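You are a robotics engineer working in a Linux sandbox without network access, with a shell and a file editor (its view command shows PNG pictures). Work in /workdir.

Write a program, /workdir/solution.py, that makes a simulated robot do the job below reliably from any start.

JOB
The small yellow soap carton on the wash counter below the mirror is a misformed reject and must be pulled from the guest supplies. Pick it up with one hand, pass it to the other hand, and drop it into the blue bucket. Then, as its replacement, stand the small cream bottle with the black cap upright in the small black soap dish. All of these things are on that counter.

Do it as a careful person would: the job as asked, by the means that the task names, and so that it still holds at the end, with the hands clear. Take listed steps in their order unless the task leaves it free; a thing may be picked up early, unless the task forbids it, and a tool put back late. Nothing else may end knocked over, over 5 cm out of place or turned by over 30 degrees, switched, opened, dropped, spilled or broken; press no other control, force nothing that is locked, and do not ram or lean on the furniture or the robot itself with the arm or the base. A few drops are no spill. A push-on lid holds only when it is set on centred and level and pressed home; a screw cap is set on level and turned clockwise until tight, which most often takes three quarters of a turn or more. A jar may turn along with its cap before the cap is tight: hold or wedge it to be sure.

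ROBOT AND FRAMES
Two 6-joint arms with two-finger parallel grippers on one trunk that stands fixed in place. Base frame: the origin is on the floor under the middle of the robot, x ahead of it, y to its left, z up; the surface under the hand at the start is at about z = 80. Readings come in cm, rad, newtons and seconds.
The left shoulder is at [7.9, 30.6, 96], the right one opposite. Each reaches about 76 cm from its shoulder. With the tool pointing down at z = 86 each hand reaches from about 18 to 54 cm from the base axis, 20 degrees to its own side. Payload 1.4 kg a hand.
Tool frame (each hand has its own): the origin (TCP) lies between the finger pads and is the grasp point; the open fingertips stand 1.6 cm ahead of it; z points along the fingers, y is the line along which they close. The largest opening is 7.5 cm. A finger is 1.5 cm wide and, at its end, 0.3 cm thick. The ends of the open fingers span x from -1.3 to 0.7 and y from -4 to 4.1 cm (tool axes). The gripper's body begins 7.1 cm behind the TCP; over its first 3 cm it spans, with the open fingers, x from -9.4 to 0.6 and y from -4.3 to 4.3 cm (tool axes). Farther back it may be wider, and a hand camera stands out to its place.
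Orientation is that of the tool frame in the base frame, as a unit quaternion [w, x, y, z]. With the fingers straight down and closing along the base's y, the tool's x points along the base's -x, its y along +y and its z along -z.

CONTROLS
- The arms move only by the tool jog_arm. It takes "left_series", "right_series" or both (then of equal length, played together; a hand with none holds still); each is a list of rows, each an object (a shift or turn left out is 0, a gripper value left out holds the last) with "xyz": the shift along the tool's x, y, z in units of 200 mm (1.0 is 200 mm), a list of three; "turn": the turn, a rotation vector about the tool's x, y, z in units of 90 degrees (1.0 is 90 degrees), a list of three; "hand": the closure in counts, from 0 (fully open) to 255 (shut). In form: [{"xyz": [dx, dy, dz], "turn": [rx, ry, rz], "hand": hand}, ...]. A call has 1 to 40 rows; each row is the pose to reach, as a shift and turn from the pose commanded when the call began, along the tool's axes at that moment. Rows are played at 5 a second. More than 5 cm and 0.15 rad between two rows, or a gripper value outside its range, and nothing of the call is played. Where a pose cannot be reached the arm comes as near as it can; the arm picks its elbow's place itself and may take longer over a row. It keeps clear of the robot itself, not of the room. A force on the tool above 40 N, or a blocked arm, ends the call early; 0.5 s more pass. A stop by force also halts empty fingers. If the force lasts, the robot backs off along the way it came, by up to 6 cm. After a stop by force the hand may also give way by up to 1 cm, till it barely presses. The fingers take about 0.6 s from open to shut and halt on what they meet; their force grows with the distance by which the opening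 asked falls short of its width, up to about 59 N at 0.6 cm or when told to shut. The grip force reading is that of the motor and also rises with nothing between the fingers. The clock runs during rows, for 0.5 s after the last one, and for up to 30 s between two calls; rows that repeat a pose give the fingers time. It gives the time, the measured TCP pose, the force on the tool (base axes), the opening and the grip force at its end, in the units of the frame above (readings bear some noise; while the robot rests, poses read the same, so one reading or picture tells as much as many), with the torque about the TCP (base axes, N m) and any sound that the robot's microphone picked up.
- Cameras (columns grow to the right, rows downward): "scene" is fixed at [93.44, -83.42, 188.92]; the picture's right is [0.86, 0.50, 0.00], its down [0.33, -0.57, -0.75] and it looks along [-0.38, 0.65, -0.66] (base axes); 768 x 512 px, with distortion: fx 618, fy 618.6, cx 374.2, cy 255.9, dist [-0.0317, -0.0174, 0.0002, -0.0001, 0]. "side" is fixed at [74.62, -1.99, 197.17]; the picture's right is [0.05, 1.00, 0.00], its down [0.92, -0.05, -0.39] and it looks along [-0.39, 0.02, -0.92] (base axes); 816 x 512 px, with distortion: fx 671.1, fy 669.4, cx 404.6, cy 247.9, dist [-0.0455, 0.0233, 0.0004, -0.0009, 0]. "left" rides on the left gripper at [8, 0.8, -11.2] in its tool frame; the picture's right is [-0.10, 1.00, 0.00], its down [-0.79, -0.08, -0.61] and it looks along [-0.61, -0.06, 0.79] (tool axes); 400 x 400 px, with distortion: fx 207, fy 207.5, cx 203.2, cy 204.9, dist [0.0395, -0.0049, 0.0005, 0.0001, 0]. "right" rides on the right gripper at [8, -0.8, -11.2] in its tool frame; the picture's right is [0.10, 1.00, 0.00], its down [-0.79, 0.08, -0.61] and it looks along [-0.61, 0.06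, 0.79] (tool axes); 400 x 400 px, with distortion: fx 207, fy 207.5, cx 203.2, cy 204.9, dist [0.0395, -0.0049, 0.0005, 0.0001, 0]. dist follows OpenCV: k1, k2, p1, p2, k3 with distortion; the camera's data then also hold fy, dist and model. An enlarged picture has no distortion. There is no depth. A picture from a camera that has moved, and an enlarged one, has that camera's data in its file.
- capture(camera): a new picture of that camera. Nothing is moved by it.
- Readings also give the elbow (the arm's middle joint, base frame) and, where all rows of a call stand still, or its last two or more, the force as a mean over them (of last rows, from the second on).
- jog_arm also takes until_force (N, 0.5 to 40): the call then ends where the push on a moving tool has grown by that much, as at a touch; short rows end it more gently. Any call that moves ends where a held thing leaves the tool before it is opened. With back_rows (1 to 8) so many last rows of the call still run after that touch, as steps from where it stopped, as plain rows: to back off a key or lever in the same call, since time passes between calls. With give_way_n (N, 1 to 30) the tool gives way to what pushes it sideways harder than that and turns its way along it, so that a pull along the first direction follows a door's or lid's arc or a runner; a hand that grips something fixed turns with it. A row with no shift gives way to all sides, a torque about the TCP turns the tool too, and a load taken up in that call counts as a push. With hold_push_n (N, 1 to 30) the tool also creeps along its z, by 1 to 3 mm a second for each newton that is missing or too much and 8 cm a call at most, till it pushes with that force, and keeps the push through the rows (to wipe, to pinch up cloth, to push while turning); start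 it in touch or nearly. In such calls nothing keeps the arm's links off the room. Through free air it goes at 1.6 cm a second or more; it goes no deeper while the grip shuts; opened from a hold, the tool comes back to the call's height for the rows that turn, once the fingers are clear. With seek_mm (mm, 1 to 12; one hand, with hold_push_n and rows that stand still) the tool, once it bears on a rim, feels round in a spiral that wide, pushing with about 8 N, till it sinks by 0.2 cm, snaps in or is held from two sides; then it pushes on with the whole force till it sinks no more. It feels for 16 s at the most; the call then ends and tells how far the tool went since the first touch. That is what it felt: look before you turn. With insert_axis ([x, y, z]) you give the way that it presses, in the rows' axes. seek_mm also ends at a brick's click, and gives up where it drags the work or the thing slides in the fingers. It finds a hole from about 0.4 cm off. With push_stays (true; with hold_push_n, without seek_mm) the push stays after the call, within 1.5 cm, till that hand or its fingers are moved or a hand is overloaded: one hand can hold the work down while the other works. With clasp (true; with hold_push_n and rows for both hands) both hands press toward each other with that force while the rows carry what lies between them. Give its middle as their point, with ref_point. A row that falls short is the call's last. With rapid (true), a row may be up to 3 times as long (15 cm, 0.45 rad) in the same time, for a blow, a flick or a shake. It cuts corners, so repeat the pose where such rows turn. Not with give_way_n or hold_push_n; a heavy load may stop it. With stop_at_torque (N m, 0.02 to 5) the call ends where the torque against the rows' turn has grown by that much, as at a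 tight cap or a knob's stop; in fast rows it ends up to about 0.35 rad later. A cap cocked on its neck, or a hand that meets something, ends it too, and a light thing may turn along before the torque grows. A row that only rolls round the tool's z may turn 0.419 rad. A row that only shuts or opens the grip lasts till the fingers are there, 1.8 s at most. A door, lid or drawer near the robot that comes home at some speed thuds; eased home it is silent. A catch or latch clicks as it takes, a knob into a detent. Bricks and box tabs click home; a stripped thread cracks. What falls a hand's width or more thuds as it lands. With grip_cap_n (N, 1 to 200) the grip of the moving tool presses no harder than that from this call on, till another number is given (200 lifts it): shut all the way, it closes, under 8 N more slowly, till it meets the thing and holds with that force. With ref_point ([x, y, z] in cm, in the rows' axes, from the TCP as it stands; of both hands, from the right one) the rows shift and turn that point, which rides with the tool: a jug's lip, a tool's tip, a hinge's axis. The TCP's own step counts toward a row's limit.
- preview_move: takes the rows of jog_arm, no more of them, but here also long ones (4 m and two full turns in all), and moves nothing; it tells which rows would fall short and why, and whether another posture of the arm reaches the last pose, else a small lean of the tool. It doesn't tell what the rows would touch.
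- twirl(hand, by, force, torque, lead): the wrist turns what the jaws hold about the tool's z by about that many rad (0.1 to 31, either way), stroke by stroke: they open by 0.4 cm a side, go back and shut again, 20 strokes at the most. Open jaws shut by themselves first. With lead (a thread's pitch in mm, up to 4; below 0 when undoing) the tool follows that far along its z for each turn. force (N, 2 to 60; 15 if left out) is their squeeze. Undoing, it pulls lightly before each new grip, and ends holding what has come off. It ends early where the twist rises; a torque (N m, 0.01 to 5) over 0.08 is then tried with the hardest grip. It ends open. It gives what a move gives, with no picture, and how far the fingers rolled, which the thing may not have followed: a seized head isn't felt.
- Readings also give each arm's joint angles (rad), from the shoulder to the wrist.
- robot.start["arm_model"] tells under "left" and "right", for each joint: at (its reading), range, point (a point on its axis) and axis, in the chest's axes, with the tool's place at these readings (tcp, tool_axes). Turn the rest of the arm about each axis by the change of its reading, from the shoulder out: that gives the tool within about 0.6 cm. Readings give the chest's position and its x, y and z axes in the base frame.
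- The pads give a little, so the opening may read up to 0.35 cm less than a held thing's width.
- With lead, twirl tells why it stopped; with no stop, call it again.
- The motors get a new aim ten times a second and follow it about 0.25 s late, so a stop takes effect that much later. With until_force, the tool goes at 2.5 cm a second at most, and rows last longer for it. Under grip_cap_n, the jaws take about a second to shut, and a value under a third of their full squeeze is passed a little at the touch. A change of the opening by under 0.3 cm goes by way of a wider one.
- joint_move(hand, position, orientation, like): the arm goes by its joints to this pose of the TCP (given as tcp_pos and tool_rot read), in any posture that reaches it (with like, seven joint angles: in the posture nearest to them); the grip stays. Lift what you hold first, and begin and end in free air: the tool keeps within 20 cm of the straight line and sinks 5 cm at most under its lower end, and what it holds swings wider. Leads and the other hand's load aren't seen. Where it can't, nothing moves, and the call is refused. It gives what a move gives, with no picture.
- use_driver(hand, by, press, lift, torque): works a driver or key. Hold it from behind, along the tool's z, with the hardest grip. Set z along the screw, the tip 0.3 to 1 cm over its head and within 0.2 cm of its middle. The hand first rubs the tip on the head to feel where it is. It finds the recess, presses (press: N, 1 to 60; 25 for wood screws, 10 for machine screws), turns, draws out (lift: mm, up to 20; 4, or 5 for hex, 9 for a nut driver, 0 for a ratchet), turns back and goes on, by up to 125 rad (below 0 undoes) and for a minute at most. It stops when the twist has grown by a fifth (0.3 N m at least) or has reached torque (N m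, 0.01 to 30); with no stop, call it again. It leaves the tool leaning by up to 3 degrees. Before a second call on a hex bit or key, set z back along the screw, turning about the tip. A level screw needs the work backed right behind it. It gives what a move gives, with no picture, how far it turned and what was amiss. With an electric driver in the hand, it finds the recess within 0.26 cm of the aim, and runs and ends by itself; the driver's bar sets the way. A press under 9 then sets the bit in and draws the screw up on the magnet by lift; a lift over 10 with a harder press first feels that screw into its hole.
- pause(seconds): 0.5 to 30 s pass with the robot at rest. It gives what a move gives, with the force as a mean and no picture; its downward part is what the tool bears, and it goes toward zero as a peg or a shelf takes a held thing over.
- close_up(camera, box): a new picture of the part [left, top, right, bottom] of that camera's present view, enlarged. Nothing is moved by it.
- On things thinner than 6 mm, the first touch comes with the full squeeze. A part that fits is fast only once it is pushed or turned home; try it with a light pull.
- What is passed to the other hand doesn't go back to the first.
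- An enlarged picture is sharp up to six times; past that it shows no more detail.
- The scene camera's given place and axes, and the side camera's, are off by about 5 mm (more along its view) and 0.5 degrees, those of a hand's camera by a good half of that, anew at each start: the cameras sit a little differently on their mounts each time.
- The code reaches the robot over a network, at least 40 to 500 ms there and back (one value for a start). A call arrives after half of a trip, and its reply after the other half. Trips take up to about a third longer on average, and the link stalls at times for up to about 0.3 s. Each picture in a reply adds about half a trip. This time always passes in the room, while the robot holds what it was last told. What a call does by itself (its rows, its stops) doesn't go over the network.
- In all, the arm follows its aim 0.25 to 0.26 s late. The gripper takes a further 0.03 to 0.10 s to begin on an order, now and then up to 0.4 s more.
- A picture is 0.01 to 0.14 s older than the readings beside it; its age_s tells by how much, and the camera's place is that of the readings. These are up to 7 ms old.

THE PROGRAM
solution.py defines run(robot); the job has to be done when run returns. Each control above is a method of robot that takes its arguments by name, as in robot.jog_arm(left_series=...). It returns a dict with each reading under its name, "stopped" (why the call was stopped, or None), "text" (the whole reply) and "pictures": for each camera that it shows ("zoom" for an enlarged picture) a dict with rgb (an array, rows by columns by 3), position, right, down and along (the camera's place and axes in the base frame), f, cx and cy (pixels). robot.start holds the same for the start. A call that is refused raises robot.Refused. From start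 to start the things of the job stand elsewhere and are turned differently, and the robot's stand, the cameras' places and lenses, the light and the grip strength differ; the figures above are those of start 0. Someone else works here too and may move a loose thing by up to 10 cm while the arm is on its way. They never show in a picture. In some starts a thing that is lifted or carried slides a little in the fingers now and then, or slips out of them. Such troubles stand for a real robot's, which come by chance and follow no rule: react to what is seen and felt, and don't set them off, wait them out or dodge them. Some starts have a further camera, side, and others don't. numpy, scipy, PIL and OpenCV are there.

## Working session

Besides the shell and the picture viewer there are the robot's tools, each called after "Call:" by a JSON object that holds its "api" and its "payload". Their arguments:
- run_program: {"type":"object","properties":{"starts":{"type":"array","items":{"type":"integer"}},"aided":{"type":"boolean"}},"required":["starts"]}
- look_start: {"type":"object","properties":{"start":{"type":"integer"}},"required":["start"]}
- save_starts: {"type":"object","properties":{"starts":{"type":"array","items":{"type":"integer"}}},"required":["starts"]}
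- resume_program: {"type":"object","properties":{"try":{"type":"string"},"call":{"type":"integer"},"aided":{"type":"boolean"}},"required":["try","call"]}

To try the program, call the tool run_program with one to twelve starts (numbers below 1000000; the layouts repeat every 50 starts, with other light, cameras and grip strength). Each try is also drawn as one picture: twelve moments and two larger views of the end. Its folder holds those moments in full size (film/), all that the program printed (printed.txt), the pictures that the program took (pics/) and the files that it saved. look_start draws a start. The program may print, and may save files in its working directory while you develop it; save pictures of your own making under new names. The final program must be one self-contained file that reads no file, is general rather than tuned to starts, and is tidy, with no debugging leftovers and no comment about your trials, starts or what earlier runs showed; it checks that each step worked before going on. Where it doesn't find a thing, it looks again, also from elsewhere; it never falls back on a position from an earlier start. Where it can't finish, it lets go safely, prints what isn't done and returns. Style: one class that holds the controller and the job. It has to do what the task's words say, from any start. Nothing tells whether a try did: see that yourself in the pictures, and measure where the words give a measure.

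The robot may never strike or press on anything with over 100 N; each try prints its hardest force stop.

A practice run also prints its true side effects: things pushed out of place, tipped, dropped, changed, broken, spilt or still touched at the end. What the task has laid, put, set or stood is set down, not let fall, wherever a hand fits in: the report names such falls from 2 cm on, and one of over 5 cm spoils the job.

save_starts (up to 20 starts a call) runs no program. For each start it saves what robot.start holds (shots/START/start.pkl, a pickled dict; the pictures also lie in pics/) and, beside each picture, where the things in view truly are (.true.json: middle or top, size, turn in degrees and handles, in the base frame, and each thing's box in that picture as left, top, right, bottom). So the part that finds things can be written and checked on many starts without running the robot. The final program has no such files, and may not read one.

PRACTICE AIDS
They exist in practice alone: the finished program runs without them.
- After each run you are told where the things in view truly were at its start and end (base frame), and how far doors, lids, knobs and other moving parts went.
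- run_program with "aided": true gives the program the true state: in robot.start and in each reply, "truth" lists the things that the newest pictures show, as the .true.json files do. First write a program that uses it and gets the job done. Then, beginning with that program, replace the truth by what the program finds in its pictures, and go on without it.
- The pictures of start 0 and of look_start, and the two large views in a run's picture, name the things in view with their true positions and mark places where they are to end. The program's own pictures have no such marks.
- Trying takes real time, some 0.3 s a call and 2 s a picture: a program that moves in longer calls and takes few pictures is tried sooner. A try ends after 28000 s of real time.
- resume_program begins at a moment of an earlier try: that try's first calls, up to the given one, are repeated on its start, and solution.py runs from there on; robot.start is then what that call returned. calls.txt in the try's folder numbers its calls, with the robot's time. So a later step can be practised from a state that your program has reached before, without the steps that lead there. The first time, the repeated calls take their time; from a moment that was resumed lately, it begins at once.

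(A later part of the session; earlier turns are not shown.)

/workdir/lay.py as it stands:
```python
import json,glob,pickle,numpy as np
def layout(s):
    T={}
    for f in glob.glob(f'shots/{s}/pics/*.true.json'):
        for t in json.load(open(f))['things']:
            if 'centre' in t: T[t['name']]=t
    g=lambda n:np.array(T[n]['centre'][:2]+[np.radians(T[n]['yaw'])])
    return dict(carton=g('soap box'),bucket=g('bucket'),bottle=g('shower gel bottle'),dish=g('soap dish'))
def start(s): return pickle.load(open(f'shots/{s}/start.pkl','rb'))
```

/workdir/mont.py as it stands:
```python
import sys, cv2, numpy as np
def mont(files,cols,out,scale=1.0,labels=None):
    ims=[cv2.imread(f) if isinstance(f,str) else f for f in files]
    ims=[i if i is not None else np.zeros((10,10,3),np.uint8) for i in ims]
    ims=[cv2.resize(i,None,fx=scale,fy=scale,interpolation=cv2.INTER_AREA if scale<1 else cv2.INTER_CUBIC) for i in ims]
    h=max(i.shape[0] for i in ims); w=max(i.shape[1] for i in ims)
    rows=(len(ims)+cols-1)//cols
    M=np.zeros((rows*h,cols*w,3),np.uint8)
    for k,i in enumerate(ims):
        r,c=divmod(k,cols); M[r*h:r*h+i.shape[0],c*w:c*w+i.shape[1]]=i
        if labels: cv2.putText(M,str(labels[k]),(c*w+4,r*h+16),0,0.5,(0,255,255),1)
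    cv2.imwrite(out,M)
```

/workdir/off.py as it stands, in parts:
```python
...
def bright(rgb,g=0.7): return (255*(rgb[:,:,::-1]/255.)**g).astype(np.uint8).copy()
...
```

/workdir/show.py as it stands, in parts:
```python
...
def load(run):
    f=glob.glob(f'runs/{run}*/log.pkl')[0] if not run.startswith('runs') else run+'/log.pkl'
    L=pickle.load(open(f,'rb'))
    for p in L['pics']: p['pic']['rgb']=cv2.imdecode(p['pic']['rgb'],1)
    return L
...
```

```bash
cd /workdir; sed -n 481,940p core.py
```

```text
            if score < SURE[name]:
                continue
            seen.add(name)
            agreeing = [p for s, _, p in found if s > SURE[name] and np.linalg.norm(p[0] - pose[0]) < 4.0]
            pose = np.r_[np.mean([p[:2] for p, _ in agreeing], 0), pose[0][2]], pose[1]
            if name not in self.things or np.linalg.norm(pose[0] - self.things[name][0]) > 3.0:
                self.things[name] = pose
        return seen

    def find(self, name):
        """Make sure of where a thing is, looking also from elsewhere if need be."""
        if name in self.survey():
            return
        for position, heading, pitch in [PARK["right"]] + LOOKOUTS:
            pose = np.array(position), tool_frame(heading, pitch)
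            if self.room("right", inverse("right", pose)) > 3.0:
                self.travel("right", pose)
                self.things.pop(name, None) if name != "bucket" else None
                if self.survey(self.fixed + ["right"], [name]):
                    return
        raise LookupError(f"the {name} is nowhere to be seen")

    def sight(self, side, name):
        """A thing on the counter as a hand's camera sees it; moving to that pose cancels the arm's own errors."""
        old = self.things[name]
        view = self.view(side, self.picture(side), name)
        usual = abs(old[1][2, 2]) > 0.7
        score, seen, level = self.detect(view, name, usual)
        if score < SURE[name] * (1.4 if name == "carton" else 1.0):
            raise RuntimeError(f"the {side} hand does not see the {name} where it was")
        if name == "carton":
            seen, level = nearest_twin(seen, old), nearest_twin(level, old)
        self.things[name] = level
        return seen

    def inspect(self, side):
        """Measure how a thing lies in the hand that holds it."""
        name, grip = self.held[side]
        view = self.view(side, self.picture(side), name)
        tool = self.pose[side]
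        score, seen, _ = self.fit(view, name, compose(tool, grip), [0.25, 0.15, 0.25, 0.03, 0.04, 0.03],
                                  [0.3, 0.2, 0.3, 0.03, 0.05, 0.03], tool[1])
        if score < PLAIN[name] + 0.1:
            slid = self.fit(view, name, compose(tool, grip), [0.9, 0.15, 0.9, 0.03, 0.2, 0.03], [1.2, 0.2, 1.2, 0.03, 0.3, 0.03], tool[1])
            if slid[0] > score + 0.08:
                score, seen, _ = slid
        if score > SURE[name]:
            self.held[side] = name, compose(invert(tool), seen)

    def calibrate(self, side, earlier):
        """Find where a hand's camera sits from its open fingers, which stay dark while the background changes."""
        picture = self.picture(side)
        self.view(side, picture, "fingers")
        tone = self.tone[side]
        view = self.view(side, dict(picture, rgb=np.maximum(picture["rgb"], earlier["rgb"])), "fingers")
        self.tone[side] = tone
        p, R = self.pose[side]
        score, seen, _ = self.fit(view, "fingers", (p, R), [0.4, 0.4, 0.4, 0, 0, 0], [1.0] * 6, R)
        if score > SURE["fingers"]:
            self.mount[side] = (p - seen[0]) @ R

    # ---- planning ----

    def hand(self, side, gap, without=None):
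        """Balls that fill a hand and what it holds."""
        if side in self.held and self.held[side][0] != without:
            return np.r_[hand_balls(gap), thing_balls(*self.held[side])]
        return hand_balls(gap)

    def room(self, side, q, gap=None, skip=()):
        """How much room an arm has at joint angles q, in cm; nearness to a joint's limit counts as want of room."""
        room = np.atleast_1d(slack(q))
        near = room > -3.0
        hand = self.hand(side, self.gap[side] if gap is None else gap)
        middles, radii = arm_balls(side, np.atleast_2d(q)[near], hand)
        gaps = [outside(np.abs(middles - [2.0, 0.0, 88.0]) - [12.0, 40.0, 4.0]), 60.0 - middles[..., 1], 84.0 - middles[..., 0]]
        gaps += [distance(middles, name, pose) for name, pose in self.things.items() if name not in skip]
        height = middles[..., 2] - COUNTER + 2.0
        if "counter" in skip:
            height = height + 9.0 * (radii < 1.8)
        least = (np.minimum(np.min(gaps, 0), height) - radii).min(-1)
        other = OTHER[side]
        if other not in skip:
            rival = arm_balls(other, inverse(other, self.pose[other]), self.hand(other, self.gap[other]))
            least = np.minimum(least, between((middles[:, ::2], radii[::2]), rival))
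        room[near] = np.minimum(room[near], least)
        return room.reshape(q.shape[:-1])

    def search(self, merit, low, high, count=3000):
        """The point of a box at which a merit is highest, and that merit."""
        low, high = np.array(low, float), np.array(high, float)
        x = self.rng.uniform(low, high, (count, len(low)))
        for i in range(6):
            top = x[np.argsort(-merit(x))[:25]]
            noise = self.rng.normal(size=(300, len(low))) * (high - low) * 0.08 * 0.7 ** i
            x = np.r_[top, np.clip(top.repeat(12, 0) + noise, low, high)]
        value = merit(x)
        return x[value.argmax()], value.max()

    def carton_grip(self, side):
        """The best grip on the lying carton, near one end so that the other stays free, and the way in from above."""
        p, R = self.things["carton"]
        up = np.abs(R[2]).argmax()
        ahead, sign, pitch = grid([k for k in range(3) if k != up], (-1.0, 1.0), np.radians(np.arange(10, 56, 5)))
        u = R.T[ahead] * sign[:, None]
        width = CARTON[3 - up - ahead]
        behind = np.maximum(0.5 * CARTON[ahead] - 2.0, 0.0) + 0.25 * np.cos(pitch) + 0.9 * np.sin(pitch)
        height = np.maximum(1.6 * np.cos(pitch) + 0.6 * np.sin(pitch) + 0.2, CARTON[up] - 0.8) - CARTON[up] / 2
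        tool = p - behind[:, None] * u + height[:, None] * UP, tool_frame(np.arctan2(u[:, 1], u[:, 0]), pitch)
        way = np.tile(6.5 * UP, (len(u), 1))
        merit = self.grip_room(side, "carton", tool, way) - 0.8 * (width > 5.0) - 1.5 * np.abs(pitch - 0.6)
        return tool, way, merit

    def bottle_grip(self, side):
        """The best grip on the standing bottle's body, and the way in from behind."""
        heading, pitch = grid(np.radians(np.arange(-60, 111, 5)), np.radians(np.arange(25, 66, 2.5)))
        u = turn("z", heading)[..., 0]
        tool = self.things["bottle"][0] + 0.4 * UP - 0.2 * u, tool_frame(heading, pitch)
        way = 2.5 * UP - 8.0 * u
        roomy = self.grip_room(side, "bottle", tool, way, 6.0)
        return tool, way, np.minimum(roomy, 3.5) + 0.1 * roomy - 2.0 * np.abs(pitch - 0.75)

    def grip_room(self, side, name, tool, way, enough=4.0):
        rooms = [self.room(side, inverse(side, shifted(tool, k * way)), OPEN, (name, "counter")) for k in (0.0, 0.5, 1.0)]
        return np.minimum(np.min(rooms, 0), enough)

    def takes(self, giver):
        """Grips in the carton's frame by which the other hand can take it across its thickness, and their merits."""
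        flip, angle, x, y = grid((-0.5, 0.5), np.arange(24) / 12, np.linspace(-2.1, 2.1, 7), np.linspace(-1.2, 1.2, 5))
        P = np.c_[x, y, 0 * x]
        R = turn("z", np.pi * angle) @ turn("y", np.pi / 2) @ turn("z", np.pi * flip)
        p, Q = invert(self.held[giver][1])
        giving = np.r_[hand_balls(self.gap[giver]), hand_balls(OPEN)]
        taking = np.r_[hand_balls(TAKING_GAP), hand_balls(CARTON[2])]
        room = between((P[:, None] + taking[:, :3] @ back(R), taking[:, 3] - 0.06 * np.minimum(taking[:, 2], 0.0)),
                       (p + giving[:, :3] @ Q.T, giving[:, 3] - 0.06 * np.minimum(giving[:, 2], 0.0)))
        pad = np.array([[a, 0.0, b] for a, b in ((0.4, 1.5), (-0.6, 1.5), (0.4, 0.3), (-1.2, 0.3), (0.4, -0.9), (-1.6, -0.9))])
        cover = ramp((CARTON / 2 - np.abs(P[:, None] + pad @ back(R)))[..., :2].min(-1), -0.3, 0.3).mean(-1)
        merit = 3.0 * np.minimum(room, 1.0) + 3.0 * cover
        keep = [i + merit[i:i + 35].argmax() for i in range(0, len(merit), 35)]
        keep = [i for i in keep if room[i] > min(0.5, room.max() - 0.1)]
        return (P[keep], R[keep]), merit[keep] - merit.max()

    def meeting(self, giver):
        """Where the hands meet: the giver's pose, and the taker's grip in the carton's frame."""
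        taker, grip = OTHER[giver], self.held[giver][1]
        takes, quality = self.takes(giver)

        def poses(x):
            R = tool_frame(x[:, 3], x[:, 4], x[:, 5])
            give = x[:, :3] - R @ grip[0], R
            k = x[:, 6].astype(int)
            return give, compose(compose(give, grip), (takes[0][k], takes[1][k])), k

        def merit(x):
            give, take, k = poses(x)
            arms = [(giver, give), (taker, take), (giver, shifted(give, -6.0 * give[1][..., 2])),
                    (taker, shifted(take, -7.0 * take[1][..., 2]))]
            joints = [inverse(side, pose) for side, pose in arms]
            room = np.min([slack(q) for q in joints], 0) - 2.5
            good = np.argsort(-room)[:400]
            room -= 20.0
            rooms = [self.room(side, q[good], skip=SIGN) for (side, _), q in zip(arms, joints)]
            limbs = [arm_balls(side, q[good], hand_balls(0.0)[-12:]) for (side, _), q in zip(arms[:2], joints)]
            room[good] = np.min(rooms + [between(*limbs), room[good] + 20.0], 0)
            value = np.minimum(room, 4.5) + quality[k] - 0.08 * np.abs(x[:, 2] - COUNTER - 9.0) - 0.15 * np.abs(x[:, 0] - 54.0) - 0.06 * np.abs(x[:, 1] + 10.0)
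            for name in ("bottle", "dish"):
                if name in self.things:
                    value -= 0.25 * np.maximum(10.0 - np.linalg.norm(x[:, :2] - self.things[name][0][:2], axis=1), 0.0)
            return value

        x, value = self.search(merit, [47.0, -24.0, 86.0, -0.3, 0.3, -2.0, 0.0], [60.0, 8.0, 124.0, 2.2, 2.0, 2.0, len(quality) - 0.01], 40000)
        give, _, k = poses(x[None])
        if value < -6.0:
            raise RuntimeError("the hands cannot meet")
        return (give[0][0], give[1][0]), (takes[0][k[0]], takes[1][k[0]])

    # ---- moving ----

    def jog(self, side, rows, **options):
        """One call of the arm; checks that it ran to its end and that nothing held was lost."""
        reply = self.robot.jog_arm(**{side + "_series": rows}, **options)
        self.read(reply)
        for hand in list(self.held):
            if self.gap[hand] < 0.8:
                raise RuntimeError(f"the {self.held.pop(hand)[0]} slipped out of the {hand} hand")
        if reply["stopped"]:
            raise RuntimeError(f"the {side} arm was stopped: {reply['stopped']}")

    def follow(self, side, Q):
        """Run an arm through joint angles, from where it stands, leading each joint by its friction."""
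        lead = [self.drag[side]]
        for step in np.diff(Q, axis=0):
            lead.append(np.clip(lead[-1] + 4.0 * step, -PLAY, PLAY))
        self.drag[side] = lead[-1]
        Q = Q + lead
        (P, R), _ = forward(side, np.r_[Q, Q[-1:]])
        for i in range(0, len(P) - 1, 40):
            shifts = (P[i + 1:i + 41] - P[i]) @ R[i] / 20.0
            turns = log(R[i].T @ R[i + 1:i + 41]) / (np.pi / 2)
            self.jog(side, [{"xyz": s.tolist(), "turn": t.tolist()} for s, t in zip(shifts, turns)])

    def move(self, side, target):
        """Move slowly in a straight line."""
        p, R = self.pose[side]
        way, angle = apart((p, R), target)
        t = eased(4 + int(max(way / 0.9, angle / 0.05)))[:, None]
        Q = inverse(side, (p + t * (target[0] - p), R @ exp(t * log(R.T @ target[1]))))
        Q[:, 2] = np.maximum(Q[:, 2], min(Q[0, 2], FOREARM_BEND + 0.15))
        self.follow(side, Q)

    def settle(self, side, target):
        """Move in a straight line, then make up for what the joints' friction has left."""
        for _ in range(3):
            way, angle = apart(self.pose[side], target)
            if way < 0.25 and angle < 0.03:
                break
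            self.move(side, target)

    def travel(self, side, target, upright=False):
        """Go to a pose on a curve that keeps clear of everything; upright keeps a held thing so, and low."""
        p, R = self.pose[side]
        start, end = inverse(side, (p, R)), inverse(side, target)
        margin = 4.0 if upright else 6.0

        def curve(t, bend):
            bulge = np.c_[3 * t * (1 - t) ** 2, 3 * t * t * (1 - t)] @ bend
            if upright:
                return inverse(side, (p + t[:, None] * (target[0] - p) + 12.0 * bulge[..., :3], R @ exp(t[:, None] * log(R.T @ target[1]))))
            return start + t[:, None] * (end - start) + bulge

        t = np.linspace(0.0, 1.0, 24)
        mean, spread = np.zeros((2, 6)), np.full((2, 6), 0.6)
        least = min(self.room(side, np.array([start, end])).min() - 0.7, 2.0)
        for i in range(24):
            bends = mean + spread * self.rng.normal(size=(80, 2, 6))
            bends[0] = mean
            Q = curve(t, bends)
            room = self.room(side, Q)
            cost = np.linalg.norm(np.diff(Q, axis=1), axis=-1).sum(-1) + np.square(np.maximum(margin - room, 0.0)).mean(-1)
            cost += 3.0 * np.maximum(least + 0.5 - room.min(-1), 0.0)
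            order = np.argsort(cost)
            if i >= 7 and room[order[0]].min() > least:
                break
            mean, spread = bends[order[:10]].mean(0), 1.25 * bends[order[:10]].std(0)
        else:
            raise RuntimeError(f"the {side} arm has no free way")
        for count in range(4, 300):
            Q = curve(eased(count), bends[order[0]])
            (P, Rs), _ = forward(side, Q)
            pace = max(np.linalg.norm(np.diff(P, axis=0), axis=1).max() / 3.0, np.linalg.norm(log(back(Rs[:-1]) @ Rs[1:]), axis=1).max() / 0.11)
            if pace < (0.7 if side in self.held else 1.0):
                break
        self.follow(side, Q)
        if apart(self.pose[side], target)[0] > 0.6:
            self.move(side, target)

    def close_in(self, side, goal, way, stages):
        """Approach a pose along a way, asking anew at each stage where the pose is; returns the pose."""
        target = goal()
        self.way_out[side] = target[0] + way
        for stage in stages:
            for _ in range(3):
                self.settle(side, shifted(target, stage * way))
                old, target = target, goal()
                shift, angle = apart(old, target)
                if shift > 1.8 or angle > 0.25:
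                    raise RuntimeError("the thing has moved")
                shift, angle = apart(self.pose[side], shifted(target, stage * way))
                if shift < 0.45 and angle < 0.08:
                    break
        if shift > 0.8:
            raise RuntimeError(f"the {side} hand did not get to its place")
        return target

    def withdraw(self, side):
        if side in self.way_out:
            self.move(side, (self.way_out.pop(side), self.pose[side][1]))

    def park(self, side):
        position, heading, pitch = PARK[side]
        self.withdraw(side)
        self.travel(side, (np.array(position), tool_frame(heading, pitch)))

    def open(self, side, gap=OPEN):
        self.held.pop(side, None)
        if abs(self.gap[side] - gap) > 0.2:
            self.jog(side, [{"hand": round(255 * (1.0 - gap / OPEN))}] * 2)

    def grasp(self, side, name, pose, width):
        """Shut a hand on a thing that is seen at a pose, and check that it holds it by that width."""
        grip = compose(invert(self.pose[side]), pose)
        self.jog(side, [{"hand": 255}] * 4, grip_cap_n=GRIP_FORCE)
        if not width - 0.6 < self.gap[side] < width + 0.4:
            raise RuntimeError(f"the {side} hand shut to {self.gap[side]:.1f} cm on the {name}")
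        self.held[side] = name, (grip[0] * [1, 0, 1], grip[1])
        self.things.pop(name, None)

    # ---- the job ----

    def prepare(self):
        earlier = {side: self.picture(side) for side in SIGN}
        self.park("right")
        self.calibrate("right", earlier["right"])
        self.find("bucket")
        self.park("left")
        self.calibrate("left", earlier["left"])

    def pick(self, side, name):
        """Pick a thing up from the counter."""
        self.find(name)
        for _ in range(4):
            planned = self.things[name]
            tools, ways, merit = self.carton_grip(side) if name == "carton" else self.bottle_grip(side)
            i = merit.argmax()
            tool, way = (tools[0][i], tools[1][i]), ways[i]
            if self.grip_room(side, name, tool, way) < 0.5:
                raise RuntimeError(f"the {side} hand cannot get at the {name}")
            self.travel(side, shifted(tool, way))
            self.survey(names=[other for other in self.things if other != name])
            self.sight(side, name)
            grip = compose(invert(planned), tool)
            shift, angle = apart(planned, self.things[name])
            if shift < 2.5 and angle < 0.2 and self.grip_room(side, name, compose(self.things[name], grip), way) > min(1.5, merit[i]):
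                break
        tool = self.close_in(side, lambda: compose(self.sight(side, name), grip), way, (0.45, 0.0))
        width = np.abs(grip[1][:, 1]) @ CARTON if name == "carton" else 2 * DRUMS[name][0]
        self.grasp(side, name, compose(tool, invert(grip)), width)
        self.way_out[side] = self.pose[side][0] + (6.0 if name == "carton" else 3.5) * UP
        self.withdraw(side)
        self.inspect(side)

    def hand_over(self):
        """Pass the carton from the right hand to the left."""
        give, take = self.meeting("right")
        self.travel("right", give)
        self.inspect("right")
        self.open("left", TAKING_GAP)
        tool = compose(compose(self.pose["right"], self.held["right"][1]), take)
        way = -7.0 * tool[1][:, 2]
        self.travel("left", shifted(tool, way))

        def goal():
            view = self.view("left", self.picture("left"), "carton")
            expected = compose(self.pose["right"], self.held["right"][1])
            score, seen, _ = self.fit(view, "carton", expected, [0.7] * 3 + [0.06] * 3, [0.8] * 3 + [0.08] * 3)
            if score < SURE["carton"]:
                raise RuntimeError("the left hand does not see the carton")
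            return compose(seen, take)

        tool = self.close_in("left", goal, way, (0.5, 0.0))
        self.grasp("left", "carton", compose(tool, invert(take)), CARTON[2])
        del self.way_out["left"]
        self.open("right")
        self.passed = True
        self.way_out["right"] = self.pose["right"][0] - 6.0 * self.pose["right"][1][:, 2]
        self.park("right")

    def drop(self):
        """Let the carton fall into the bucket from the left hand."""
        self.inspect("left")
        self.find("bucket")
        for _ in range(3):
            middle = self.things["bucket"][0]

            def poses(x):
                R = tool_frame(x[:, 3], x[:, 4], x[:, 5])
                return middle + x[:, :3] - R @ self.held["left"][1][0], R

            def merit(x):
                tool = poses(x)
                room = self.room("left", inverse("left", tool), OPEN)
                return np.minimum(room, 4.0) - 0.3 * np.hypot(x[:, 0], x[:, 1]) - 0.1 * x[:, 2] - 3.0 * np.abs(tool[1][:, 2, 1])

            P, R = poses(self.search(merit, [-4.0, -4.0, 15.0, -1.2, 0.3, -0.5], [4.0, 4.0, 28.0, 0.6, 1.4, 0.5], 1000)[0][None])
            self.travel("left", (P[0], R[0]))
            self.survey(names=["bucket"])
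            if np.linalg.norm((compose(self.pose["left"], self.held["left"][1])[0] - self.things["bucket"][0])[:2]) < 6.5:
                break
        else:
            raise RuntimeError("the left hand did not get over the bucket")
        self.jog("left", [{}])
        self.open("left")
        self.park("left")
        if "carton" in self.survey():
            raise RuntimeError("the carton fell beside the bucket")
        self.discarded = True

    def stand_bottle(self):
        """Set the held bottle down in the dish, and check that it stands there."""
        side = "right"
        self.find("dish")
        seat = (DISH_FLOOR - DRUMS["dish"][2] + DRUMS["bottle"][2]) * UP
        for _ in range(4):
            planned = self.things["dish"]
            spin = np.arange(72) * np.pi / 36
            tools = compose((planned[0] + seat, turn("z", spin)), invert(self.held[side][1]))
            back_off = -8.0 * tools[1][..., 2] * [1, 1, 0] / np.linalg.norm(tools[1][:, :2, 2], axis=1, keepdims=True) + 2.5 * UP
            room = np.min([self.room(side, inverse(side, shifted(tools, by)), skip=("dish", "counter")) for by in (0.0, 3.0 * UP, back_off)], 0)
            change = np.linalg.norm(log(self.pose[side][1].T @ tools[1]), axis=1)
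            i = (np.minimum(room, 5.0) - change).argmax()
            if room[i] < 0.5:
                raise RuntimeError("the right hand cannot get at the dish")
            self.travel(side, (tools[0][i] + 3.0 * UP, tools[1][i]), upright=True)
            self.sight(side, "dish")
            if apart(planned, self.things["dish"])[0] < 3.0:
                break

        def goal():
            self.inspect(side)
            return compose(compose(self.sight(side, "dish"), (seat, turn("z", spin[i]))), invert(self.held[side][1]))

        tool = self.close_in(side, goal, 3.0 * UP, (0.45,))
        self.move(side, shifted(tool, -0.5 * UP))
        self.things["bottle"] = self.things["dish"][0] + seat, np.eye(3)
        self.open(side)
        self.way_out[side] = self.pose[side][0] + back_off[i]
        self.withdraw(side)
        off = self.sight(side, "bottle")[0] - self.sight(side, "dish")[0]
        if np.linalg.norm(off[:2]) > 2.2:
            raise RuntimeError("the bottle does not stand in the dish")
        self.placed = True

    def step(self):
        """Do the next part of the job."""
        if not self.discarded:
            if not self.held:
                self.pick("left" if self.passed else "right", "carton")
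            elif "left" in self.held:
                self.drop()
            else:
                self.hand_over()
        elif not self.held:
            self.pick("right", "bottle")
        else:
            self.stand_bottle()

    def recover(self):
        for side in SIGN:
            if side not in self.held:
                self.open(side, TAKING_GAP if OTHER[side] in self.held else OPEN)
            self.withdraw(side)

    def run(self):
        self.prepare()
        setbacks = 0
        while not self.placed and setbacks < 6:
            try:
                self.step()
            except RuntimeError as trouble:
                print("Setback:", trouble)
                setbacks += 1
                self.recover()
        self.park("right")


def run(robot):
    Job(robot).run()
```

```bash
cd /workdir; cat dev.py; cat show.py; cat tr.sh; cat t_loc.py; cat ed.py; ls runs
```

```text
# ---------------- development tail ----------------
import pickle, time, traceback
np.set_printoptions(precision=2, suppress=True, linewidth=200)
NAMES = {'carton': 'soap box', 'bottle': 'shower gel bottle', 'dish': 'soap dish', 'bucket': 'bucket'}
OPTS = dict()


class Dev(Job):
    def __init__(s, robot):
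        s.t = 0; s.pics = []; s.fits = []; s.truth = None; s.fmax = 0
        super().__init__(robot)
        if OPTS.get('noside') and 'side' in s.fixed: s.fixed.remove('side')
        jog = robot.jog_arm
        def spy(**k):
            r = jog(**k); s.t = r['time_s']; s.last = r
            extra = {a: b for a, b in r.items() if not any(a.endswith(e) for e in ('_pos', '_rot', '_force', '_moment', '_width', 'angles', '_elbow', 'pictures', 'text', 'time_s', 'position', 'axes', 'truth', 'z of', 'mean force')) and b}
            if extra: s.say('  reply', extra)
            return r
        close = robot.close_up
        def spy2(**k):
            r = close(**k); s.truth = r.get('truth'); return r
        class R: pass
        s.robot = R(); s.robot.jog_arm = spy; s.robot.close_up = spy2; s.robot.Refused = robot.Refused; s.robot.start = robot.start
        s.robot.pause = robot.pause

    def say(s, *a): s.lines.append(f'{s.t:6.1f} ' + ' '.join(str(x) for x in a))
    lines = []

    def picture(s, camera):
        p = super().picture(camera)
        s.pics.append(dict(cam=camera, pic=p, t=s.t, pose=dict(s.pose), gap=dict(s.gap), held=dict(s.held), things=dict(s.things), mount=dict(s.mount), tone=dict(s.tone), truth=s.truth))
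        p['index'] = len(s.pics) - 1
        return p

    def view(s, camera, picture, sought):
        v = super().view(camera, picture, sought); v['index'] = picture['index']; return v

    def note(s, view, name, r, how):
        if r[1] is None: s.say(f'  {how} #{view["index"]} {view["camera"]} {name} none'); return
        s.fits.append(dict(index=view['index'], name=name, score=r[0], pose=r[1], how=how, lens={k: v for k, v in view.items() if k != 'planes'}))
        T = [t for t in s.pics[view['index']]['truth'] or [] if t['name'] == NAMES.get(name) and 'centre' in t]
        err = r[2][0] - T[0]['centre'] if T else ''
        s.say(f'  {how} #{view["index"]} {view["camera"]} {name} {r[0]:.2f}', r[2][0], 'err', err, 'swing', np.degrees(log(r[1][1] @ r[2][1].T)).round(1))

    depth = 0
    def detect(s, view, name, *a):
        s.depth += 1; r = super().detect(view, name, *a); s.depth -= 1; s.note(view, name, r, 'detect'); return r

    def fit(s, view, name, *a, **k):
        r = super().fit(view, name, *a, **k)
        if not s.depth: s.note(view, name, r, 'fit')
        return r

    def move(s, side, target, *a, **k):
        try: super().move(side, target, *a, **k)
        finally: s.say('  move', side, 'at', s.pose[side][0], 'off', s.pose[side][0] - target[0], '%.1f' % np.degrees(apart(s.pose[side], target)[1]), 'F', s.force[side])


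def wrap(name):
    def f(s, *a, **k):
        s.say(name, *[x if isinstance(x, (str, float)) else (x[0], 'z', x[1][:, 2]) if isinstance(x, tuple) and len(x) == 2 and hasattr(x[1], 'shape') else '' for x in a])
        try: r = getattr(Job, name)(s, *a, **k)
        except RuntimeError as e:
            if not hasattr(e, 'said'): e.said = 1; s.say('!!', e)
            raise
        if name in ('grasp', 'open'): s.say('  gap', s.gap)
        if name == 'inspect': s.say('  grip', s.held[a[0]][1][0], np.degrees(log(s.held[a[0]][1][1])).round(0))
        if name == 'calibrate': s.say('  mount', s.mount[a[0]])
        return r
    setattr(Dev, name, f)
for n in 'find pick hand_over drop stand_bottle travel grasp open inspect calibrate close_in recover'.split(): wrap(n)


def run(robot):
    j = Dev(robot)
    try: j.run()
    except Exception: print(traceback.format_exc()[-600:])
    finally:
        open('trace.txt', 'w').write('\n'.join(j.lines) + '\n')
        for p in j.pics: p['pic'] = dict(p['pic'], rgb=cv2.imencode('.png', p['pic']['rgb'])[1])
        pickle.dump(dict(pics=j.pics, fits=j.fits), open('log.pkl', 'wb'))
        print('END', j.t, 'passed', j.passed, 'discarded', j.discarded, 'placed', j.placed, 'pics', len(j.pics))
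from off import *
import glob
def load(run):
    f=glob.glob(f'runs/{run}*/log.pkl')[0] if not run.startswith('runs') else run+'/log.pkl'
    L=pickle.load(open(f,'rb'))
    for p in L['pics']: p['pic']['rgb']=cv2.imdecode(p['pic']['rgb'],1)
    return L
def show(L,idx,cols=4,size=380,out='v/m1.png',crop=None):
    ims=[];lab=[]
    for i in idx:
        p=L['pics'][i];rgb=p['pic']['rgb'];sc=size/rgb.shape[1]*(400/crop if crop else 1)
        im=cv2.resize(bright(rgb),None,fx=sc,fy=sc,interpolation=cv2.INTER_CUBIC);t=f'#{i} {p["cam"]} t{p["t"]:.0f}'
        best={}
        for f in L['fits']:
            if f['index']==i and f['score']>best.get(f['name'],dict(score=-9))['score']: best[f['name']]=f
        for f in best.values(): draw(rgb,f['lens'],f['name'],f['pose'],None,sc,im);t+=f' {f["name"][:3]}{f["score"]:.2f}'
        if crop: x=int((200-crop/2)*sc);im=im[0:size,x:x+size]
        ims.append(im);lab.append(t)
    mont(ims,cols,out,1,lab)
def job_at(L,i,s=3):
    p=L['pics'][i];j=Job(Fake(start(s)))
    for k in ('pose','gap','held','things','mount','tone'): setattr(j,k,dict(p[k]))
    return j,p
def planes_im(v,k):
    P=v['planes'];return np.dstack([(P[...,DEPTH]<900)*140,P[...,k]*255,P[...,k]*255]).astype(np.uint8)
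if __name__=='__main__':
    L=load(sys.argv[1]);idx=[]
    for a in sys.argv[2].split(','):
        idx+=list(range(int(a.split('-')[0]),int(a.split('-')[-1])+1))
    if 'hand' in sys.argv: idx=[i for i in idx if i<len(L['pics']) and L['pics'][i]['cam'] in SIGN]
    show(L,idx,5 if len(idx)>8 else min(4,len(idx)),300 if len(idx)>8 else 380,crop=280 if 'crop' in sys.argv else None)
#!/bin/bash
# ./tr.sh RUN_START [from] [to]: compact trace
grep -v -E "detect #[0-9]+ (scene|side)|^ *[0-9.]+ (find|inspect|close_in)|  gap" runs/$1*/trace.txt | awk -v a=${2:-0} -v b=${3:-9999} '$1>=a && $1<=b' | sed -E "s/array\(//g; s/\), 'z',/ z/; s/ +/ /g; s/\[ /[/g" | cut -c1-135
from show import *
np.set_printoptions(legacy="1.25")
run,name=sys.argv[1:3];idx=[int(a) for a in sys.argv[3].split(',')]
L=load(run);ims=[];lab=[]
for i in idx:
    j,p=job_at(L,i);v=j.view(p['cam'],p['pic'],name);T=true_pose(p['truth'],name)
    rs=[j.refine(v,name,(T[0]+j.rng.normal(size=3)*[.5,.5,.3],T[1])) for k in range(4)]
    j.things.pop(name,None)
    fs=[j.refine(v,name,c) for c in scan(v,name,T[0][:2]+np.array([[-13.],[13]]),rests(name,True),(-.8,0,.8))]
    print(i,np.array([r[0] for r in rs]),'err',np.mean([r[2][0]-T[0] for r in rs],0),'sd',np.std([r[1][0] for r in rs],0),'scan',[(round(f[0],2),round(np.linalg.norm(f[2][0]-T[0]),1)) for f in fs])
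    r=max(rs,key=lambda r:r[0]);ims.append(draw(p['pic']['rgb'],v,name,r[1],None,1.25)[:375,62:437]);lab.append(f'{i} {r[0]:.2f}')
mont(ims,4,sys.argv[4] if len(sys.argv)>4 else 'v/m1.png',1,lab)
class Ed:
    def __init__(s,f='core.py'): s.f=f; s.s=open(f).read()
    def rep(s,a,b):
        assert s.s.count(a)>=1,a
        s.s=s.s.replace(a,b)
    def span(s,a,b,new):
        i=s.s.index(a);k=s.s.index(b,i+1);s.s=s.s[:i]+new+s.s[k:]
    def save(s): open(s.f,'w').write(s.s)
002_start3
003_start3
004_start0
004_start3
005_start10
005_start14
005_start17
005_start4
005_start8
005_start9
006_start3
007_start3
007_start9
008_start0
008_start1
008_start12
008_start3
```

```bash
cd /workdir; grep -n "pick right bottle" runs/008_start12/trace.txt | head -2; ./tr.sh 008_start12 100 175 | head -70; python show.py 008_start12 30-44 hand; ls runs/008_start12 runs/008_start12/film
```

```text
101: 118.5 pick right bottle
163: 173.9 pick right bottle
 110.8 open left
 112.4 reply {'heard': 'thud'}
 112.4 travel left ([24., 42., 106.] z [0.43, 0. , -0.9 ]))
 118.5 pick right bottle
 118.5 travel right ([53.89, -19.51, 87.55] z [0.17, 0.65, -0.74]))
 127.2 detect #31 right bottle 0.52 [56.11 -11.71 85.04] err [-0.09 0.19 0.54] swing [0.7 -4.4 0. ]
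 127.2 detect #32 right bottle 0.50 [56.16 -11.63 85.1 ] err [-0.04 0.27 0.6 ] swing [0.4 -3.5 0. ]
 133.6 move right at [55.18 -15.13 86.64] off [-0.12 0.15 -0.18] 0.6 F [2.9 -0.7 1.1]
 135.2 move right at [55.16 -15.38 86.83] off [-0.14 -0.1 0.01] 0.5 F [-3.5 -0.2 -1.1]
 135.2 detect #33 right bottle 0.45 [56.2 -11.74 85.44] err [0. 0.16 0.94] swing [-0. -4.3 0. ]
 139.1 move right at [56.52 -11.86 86.18] off [0.3 0.07 0.26] 0.9 F [-2.3 -1.3 0.8]
 140.7 move right at [56.09 -11.94 85.82] off [-0.13 -0.01 -0.1 ] 0.6 F [-4.3 -0.9 -0.3]
 140.7 detect #34 right bottle 0.43 [56.21 -11.37 85.38] err [0.01 0.53 0.88] swing [0.9 -3.7 0. ]
 140.7 grasp right bottle ([56.24, -11.37, 85.4 ] z [-0.06, -0.02, 1. ])) 3.1
 148.3 move right at [55.83 -12. 88.4 ] off [-0.23 -0.05 -0.82] 0.7 F [2. 0.6 -2.3]
 148.3 fit #35 right bottle 0.35 [55.97 -11.34 88.16] err [0.07 0.56 1.06] swing [1.6 -0. 0.4]
 148.3 fit #35 right bottle 0.47 [56.02 -11.37 88.34] err [0.12 0.53 1.24] swing [-17.1 3.8 -1.6]
 148.3 grip [-0.5 -0.02 0.59] [78. -101. -44.]
 148.3 stand_bottle
 148.3 travel right ([44.8 , -38.91, 88.03] z [0.48, 0.71, -0.52]))
 156.6 detect #38 right dish 0.60 [44.93 -39.33 80.83] err [-0.47 -0.93 0.03] swing [-3.2 -4.1 0. ]
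 156.6 fit #39 right bottle 0.40 [45.43 -38.13 88.47] err [-0.37 -0.83 0.47] swing [0.4 -0.6 -0.4]
 156.6 fit #39 right bottle 0.33 [45.48 -38.2 88.46] err [-0.32 -0.9 0.46] swing [0.8 -0.5 0. ]
 156.6 grip [-0.58 0.02 0.73] [78. -102. -45.]
 156.6 detect #40 right dish 0.53 [45.05 -39.91 80.82] err [-0.35 -1.51 0.02] swing [-1.2 -3.2 0. ]
 161.6 move right at [44.51 -40.57 86.24] off [-0.22 0.17 -0.19] 0.6 F [-2.5 4.1 0.3]
 163.2 move right at [45.06 -40.93 86.4 ] off [0.33 -0.19 -0.03] 0.6 F [1.2 -0.8 -1.3]
 164.8 move right at [44.42 -40.6 86.39] off [-0.31 0.14 -0.04] 0.8 F [1.5 -0.7 -1.7]
 164.8 fit #41 right bottle 0.30 [44.84 -39.85 86.5 ] err [-0.46 -0.85 0.5 ] swing [-1. 0.3 -0.5]
 164.8 fit #41 right bottle 0.30 [44.84 -39.85 86.51] err [-0.46 -0.85 0.51] swing [-1.4 0.6 -0.5]
 164.8 grip [-0.54 0.07 0.68] [77. -102. -47.]
 164.8 detect #42 right dish 0.59 [44.92 -39.47 80.85] err [-0.48 -1.07 0.05] swing [-3.3 -3.7 0. ]
 168.9 move right at [44.85 -40.44 85.37] off [0.28 -0.15 0.8 ] 1.1 F [0.5 -5.1 5.4]
 168.9 open right
 173.9 move right at [40.32 -46.69 87.51] off [0.12 0.21 -0.07] 0.5 F [-2.4 4.2 0.9]
 173.9 detect #43 right bottle 0.27 [40.33 -43.14 85.82] err [-1.97 0.06 2.92] swing [-0. 0. 0.]
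 173.9 !! the right hand does not see the bottle where it was
 173.9 recover
 173.9 open left 7.5
 173.9 open right 7.5
 173.9 pick right bottle
 173.9 travel right ([37.76, -51.55, 87.55] z [0.34, 0.59, -0.74]))
runs/008_start12:
calls.txt
film
film.png
log.pkl
pics
printed.txt
solution.py
trace.txt

runs/008_start12/film:
00_0s.png
01_22s.png
02_34s.png
03_72s.png
04_93s.png
05_118s.png
06_135s.png
07_165s.png
08_194s.png
09_230s.png
10_261s.png
11_308s.png
```

View /workdir/v/m1.png

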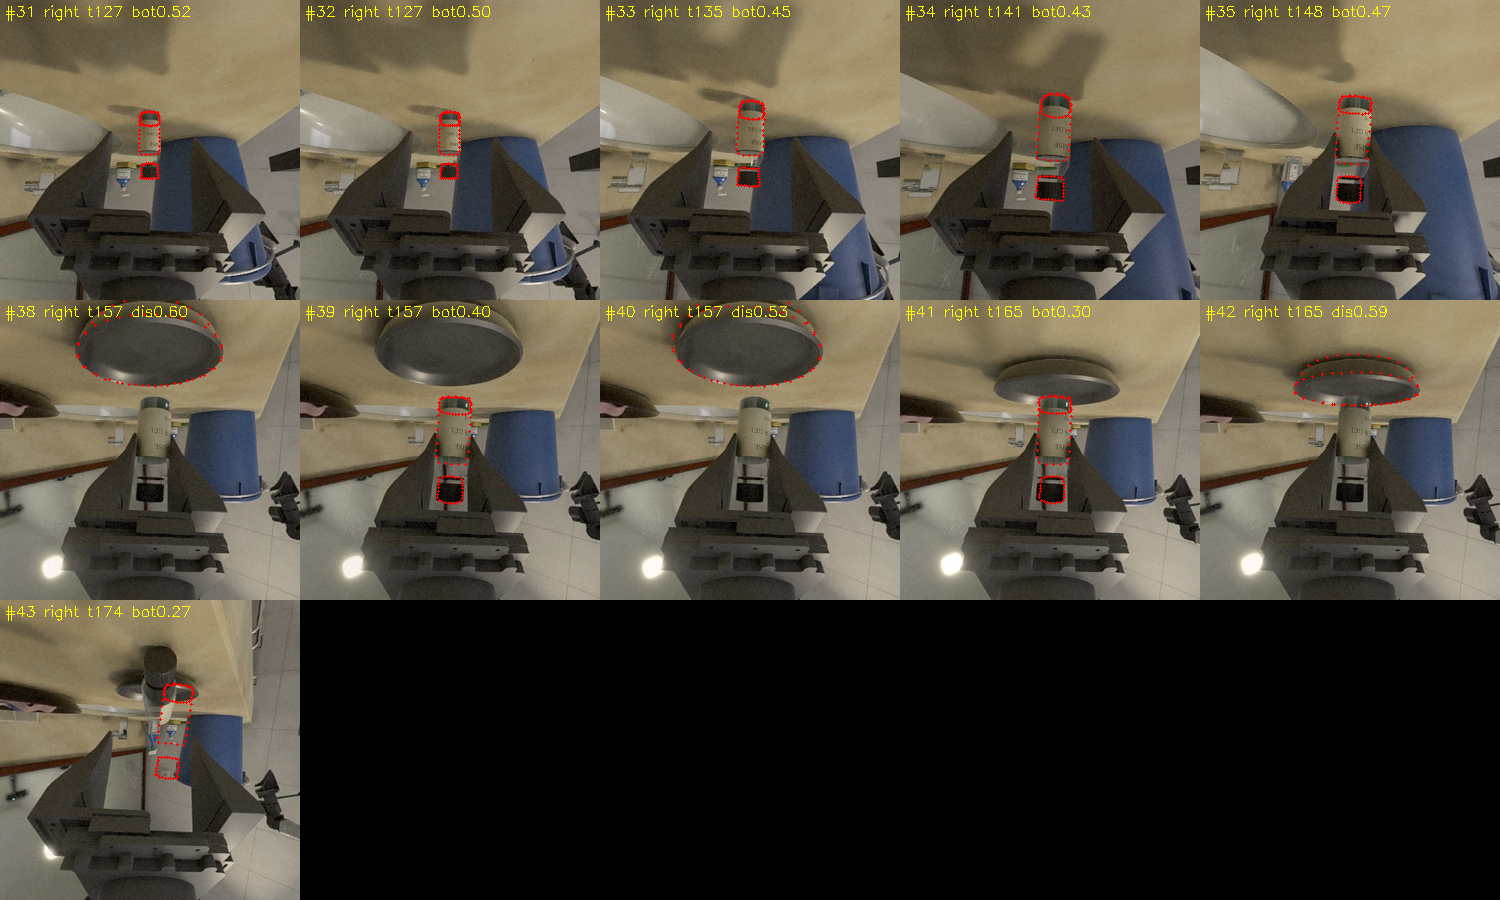

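```bash
cd /workdir; cat off.py; python - <<'E'
from show import *
L=load('008_start12')
for i in (34,35,39,41,43):
    print(i,[t for t in L['pics'][i]['truth'] if 'gel' in t['name']])
ims=[]
for run,idx in (('008_start12',(34,35,39,41)),):
    for i in idx:
        ims.append(cv2.resize(bright(L['pics'][i]['pic']['rgb'])[110:290,155:255],None,fx=3.5,fy=3.5,interpolation=cv2.INTER_CUBIC))
mont(ims,4,'v/m1.png',1,['']*4)
E
cat runs/008_start1/trace.txt | cut -c1-170 | tail -22; cat runs/008_start1/printed.txt
```

```text
import importlib, core, pickle, time, sys
from core import *
from lay import layout, start
from mont import mont
np.set_printoptions(precision=2,suppress=True,linewidth=200)
def bright(rgb,g=0.7): return (255*(rgb[:,:,::-1]/255.)**g).astype(np.uint8).copy()
class Fake:
    def __init__(s,st): s.start=st
def undist(p):
    K=np.array([[p['f'],0,p['cx']],[0,p['fy'],p['cy']],[0,0,1]]);K2=K.copy();K2[1,1]=p['f']
    q=dict(p);q['rgb']=cv2.undistort(p['rgb'],K,p['dist'],None,K2);return q
def draw(rgb,v,n,pose,size=None,scale=2.0,im=None):
    if im is None: im=cv2.resize(bright(rgb),None,fx=scale,fy=scale,interpolation=cv2.INTER_CUBIC)
    for part in v.get('parts',PARTS[n]):
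        at,_=outline(project(v,pose[0][None,None]+part[0]@pose[1].T),28,64)
        for u in (at[0,:,:2]+0.5)*scale-0.5: cv2.circle(im,(int(round(u[0])),int(round(u[1]))),1,(0,0,255),-1)
    if size is None: return im
    h=int(size*scale/2); c=np.clip(((project(v,pose[0])[:2]+0.5)*scale).astype(int),0,im.shape[1::-1])
    im=cv2.copyMakeBorder(im,h,h,h,h,0)
    return im[c[1]:c[1]+2*h,c[0]:c[0]+2*h]
NAMES={'carton':'soap box','bottle':'shower gel bottle','dish':'soap dish','bucket':'bucket'}
def true_pose(truth,n):
    for t in truth or []:
        if t['name']==NAMES[n] and 'centre' in t: return np.array(t['centre'])+[0,0,0.15*(n=='bottle')+0.05*(n=='carton')],turn('z',np.radians(t['yaw']))
34 [{'name': 'shower gel bottle', 'centre': [56.2, -11.9, 84.5], 'size': [3.1, 3.1, 9.0], 'yaw': -72.0, 'tilt': 0, 'foot_top_z': [80.0, 89.0]}]
35 [{'name': 'shower gel bottle', 'centre': [55.9, -11.9, 87.1], 'size': [3.1, 3.1, 9.0], 'yaw': -72.0, 'tilt': 1, 'foot_top_z': [82.5, 91.6]}]
39 [{'name': 'shower gel bottle', 'centre': [45.8, -37.3, 88.0], 'size': [3.1, 3.1, 9.0], 'yaw': -91.0, 'tilt': 19, 'foot_top_z': [83.1, 92.9]}]
41 [{'name': 'shower gel bottle', 'centre': [45.3, -39.0, 86.0], 'size': [3.1, 3.1, 9.0], 'yaw': -90.0, 'tilt': 19, 'foot_top_z': [81.1, 90.9]}]
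43 [{'name': 'shower gel bottle', 'centre': [42.3, -43.2, 82.9], 'size': [3.1, 3.1, 9.0], 'yaw': -11.0, 'tilt': 111, 'foot_top_z': [79.2, 86.5]}]
  20.7   detect #9 side bucket 0.80 [51.77 18.02 93.3 ] err [-0.53  0.62  0.1 ] swing [0. 0. 0.]
  20.7   detect #8 scene dish 0.65 [ 46.66 -32.6   80.8 ] err [-0.54  0.7   0.  ] swing [0. 0. 0.]
  20.7   detect #9 side dish 0.83 [ 46.66 -32.51  80.8 ] err [-0.54  0.79  0.  ] swing [0. 0. 0.]
  20.7   detect #8 scene bottle 0.62 [64.64 -8.85 84.65] err [-0.46  1.05  0.15] swing [0. 0. 0.]
  20.7   detect #9 side bottle 0.54 [64.57 -9.25 84.65] err [-0.53  0.65  0.15] swing [0. 0. 0.]
  20.7   detect #10 right carton 0.90 [54.63 -3.84 81.46] err [0.13 0.66 0.66] swing [4.  0.7 0. ]
  20.7 close_in right   
  20.7   detect #11 right carton 0.91 [54.69 -3.84 81.45] err [0.19 0.66 0.65] swing [4.3 0.9 0. ]
  24.2   move right at [54.02 -3.9  85.43] off [0.22 0.03 0.23] 0.2 F [-0.8  0.9  1.7]
  25.6   move right at [53.77 -3.8  85.26] off [-0.03  0.13  0.06] 0.2 F [0.8 1.1 1.8]
  25.6   detect #12 right carton 0.87 [54.63 -3.84 81.47] err [0.13 0.66 0.67] swing [2.9 1.8 0. ]
  27.8   move right at [53.49 -4.23 82.31] off [-0.25 -0.03  0.03] 0.3 F [-3.4 -1.2  3.2]
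  29.2   move right at [53.81 -4.23 82.31] off [ 0.07 -0.03  0.03] 0.4 F [-5.4 -2.2  1.2]
  29.2   detect #13 right carton 0.87 [54.74 -3.84 81.36] err [0.24 0.66 0.56] swing [0.4 5.  0. ]
  29.2 grasp right carton (array([54.65, -3.83, 81.28]), 'z', array([ 0.09, -0.01,  1.  ])) 6.0
  31.6   gap {'left': 7.5, 'right': 5.93}
  35.2   reply {'stopped': 'stopped in row 10 (right hand): the held thing left the tool; the commanded pose is now the measured one', 'stopped in row 10 (right hand)': '
  35.2   move right at [53.54 -4.44 87.37] off [-0.41 -0.31 -0.96] 1.6 F [ 1.9  0.8 -0.7]
  35.2 !! the right arm was stopped: stopped in row 10 (right hand): the held thing left the tool; the commanded pose is now the measured one
  35.2 recover
  35.2 open left 4.6
  36.7 !! the carton slipped out of the right hand
Setback: the right arm was stopped: stopped in row 10 (right hand): the held thing left the tool; the commanded pose is now the measured one
ING_GAP if OTHER[side] in self.held else OPEN)
    ~~~~~~~~~^^^^^^^^^^^^^^^^^^^^^^^^^^^^^^^^^^^^^^^^^^^^^^^^^^^^^^^^
  File "solution.py", line 1002, in f
    try: r = getattr(Job, name)(s, *a, **k)
             ~~~~~~~~~~~~~~~~~~^^^^^^^^^^^^
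  File "solution.py", line 768, in open
    self.jog(side, [{"hand": round(255 * (1.0 - gap / OPEN))}] * 2)
    ~~~~~~~~^^^^^^^^^^^^^^^^^^^^^^^^^^^^^^^^^^^^^^^^^^^^^^^^^^^^^^^
  File "solution.py", line 666, in jog
    raise RuntimeError(f"the {self.held.pop(hand)[0]} slipped out of the {hand} hand")
RuntimeError: the carton slipped out of the right hand

END 36.7 passed False discarded False placed False pics 14
```

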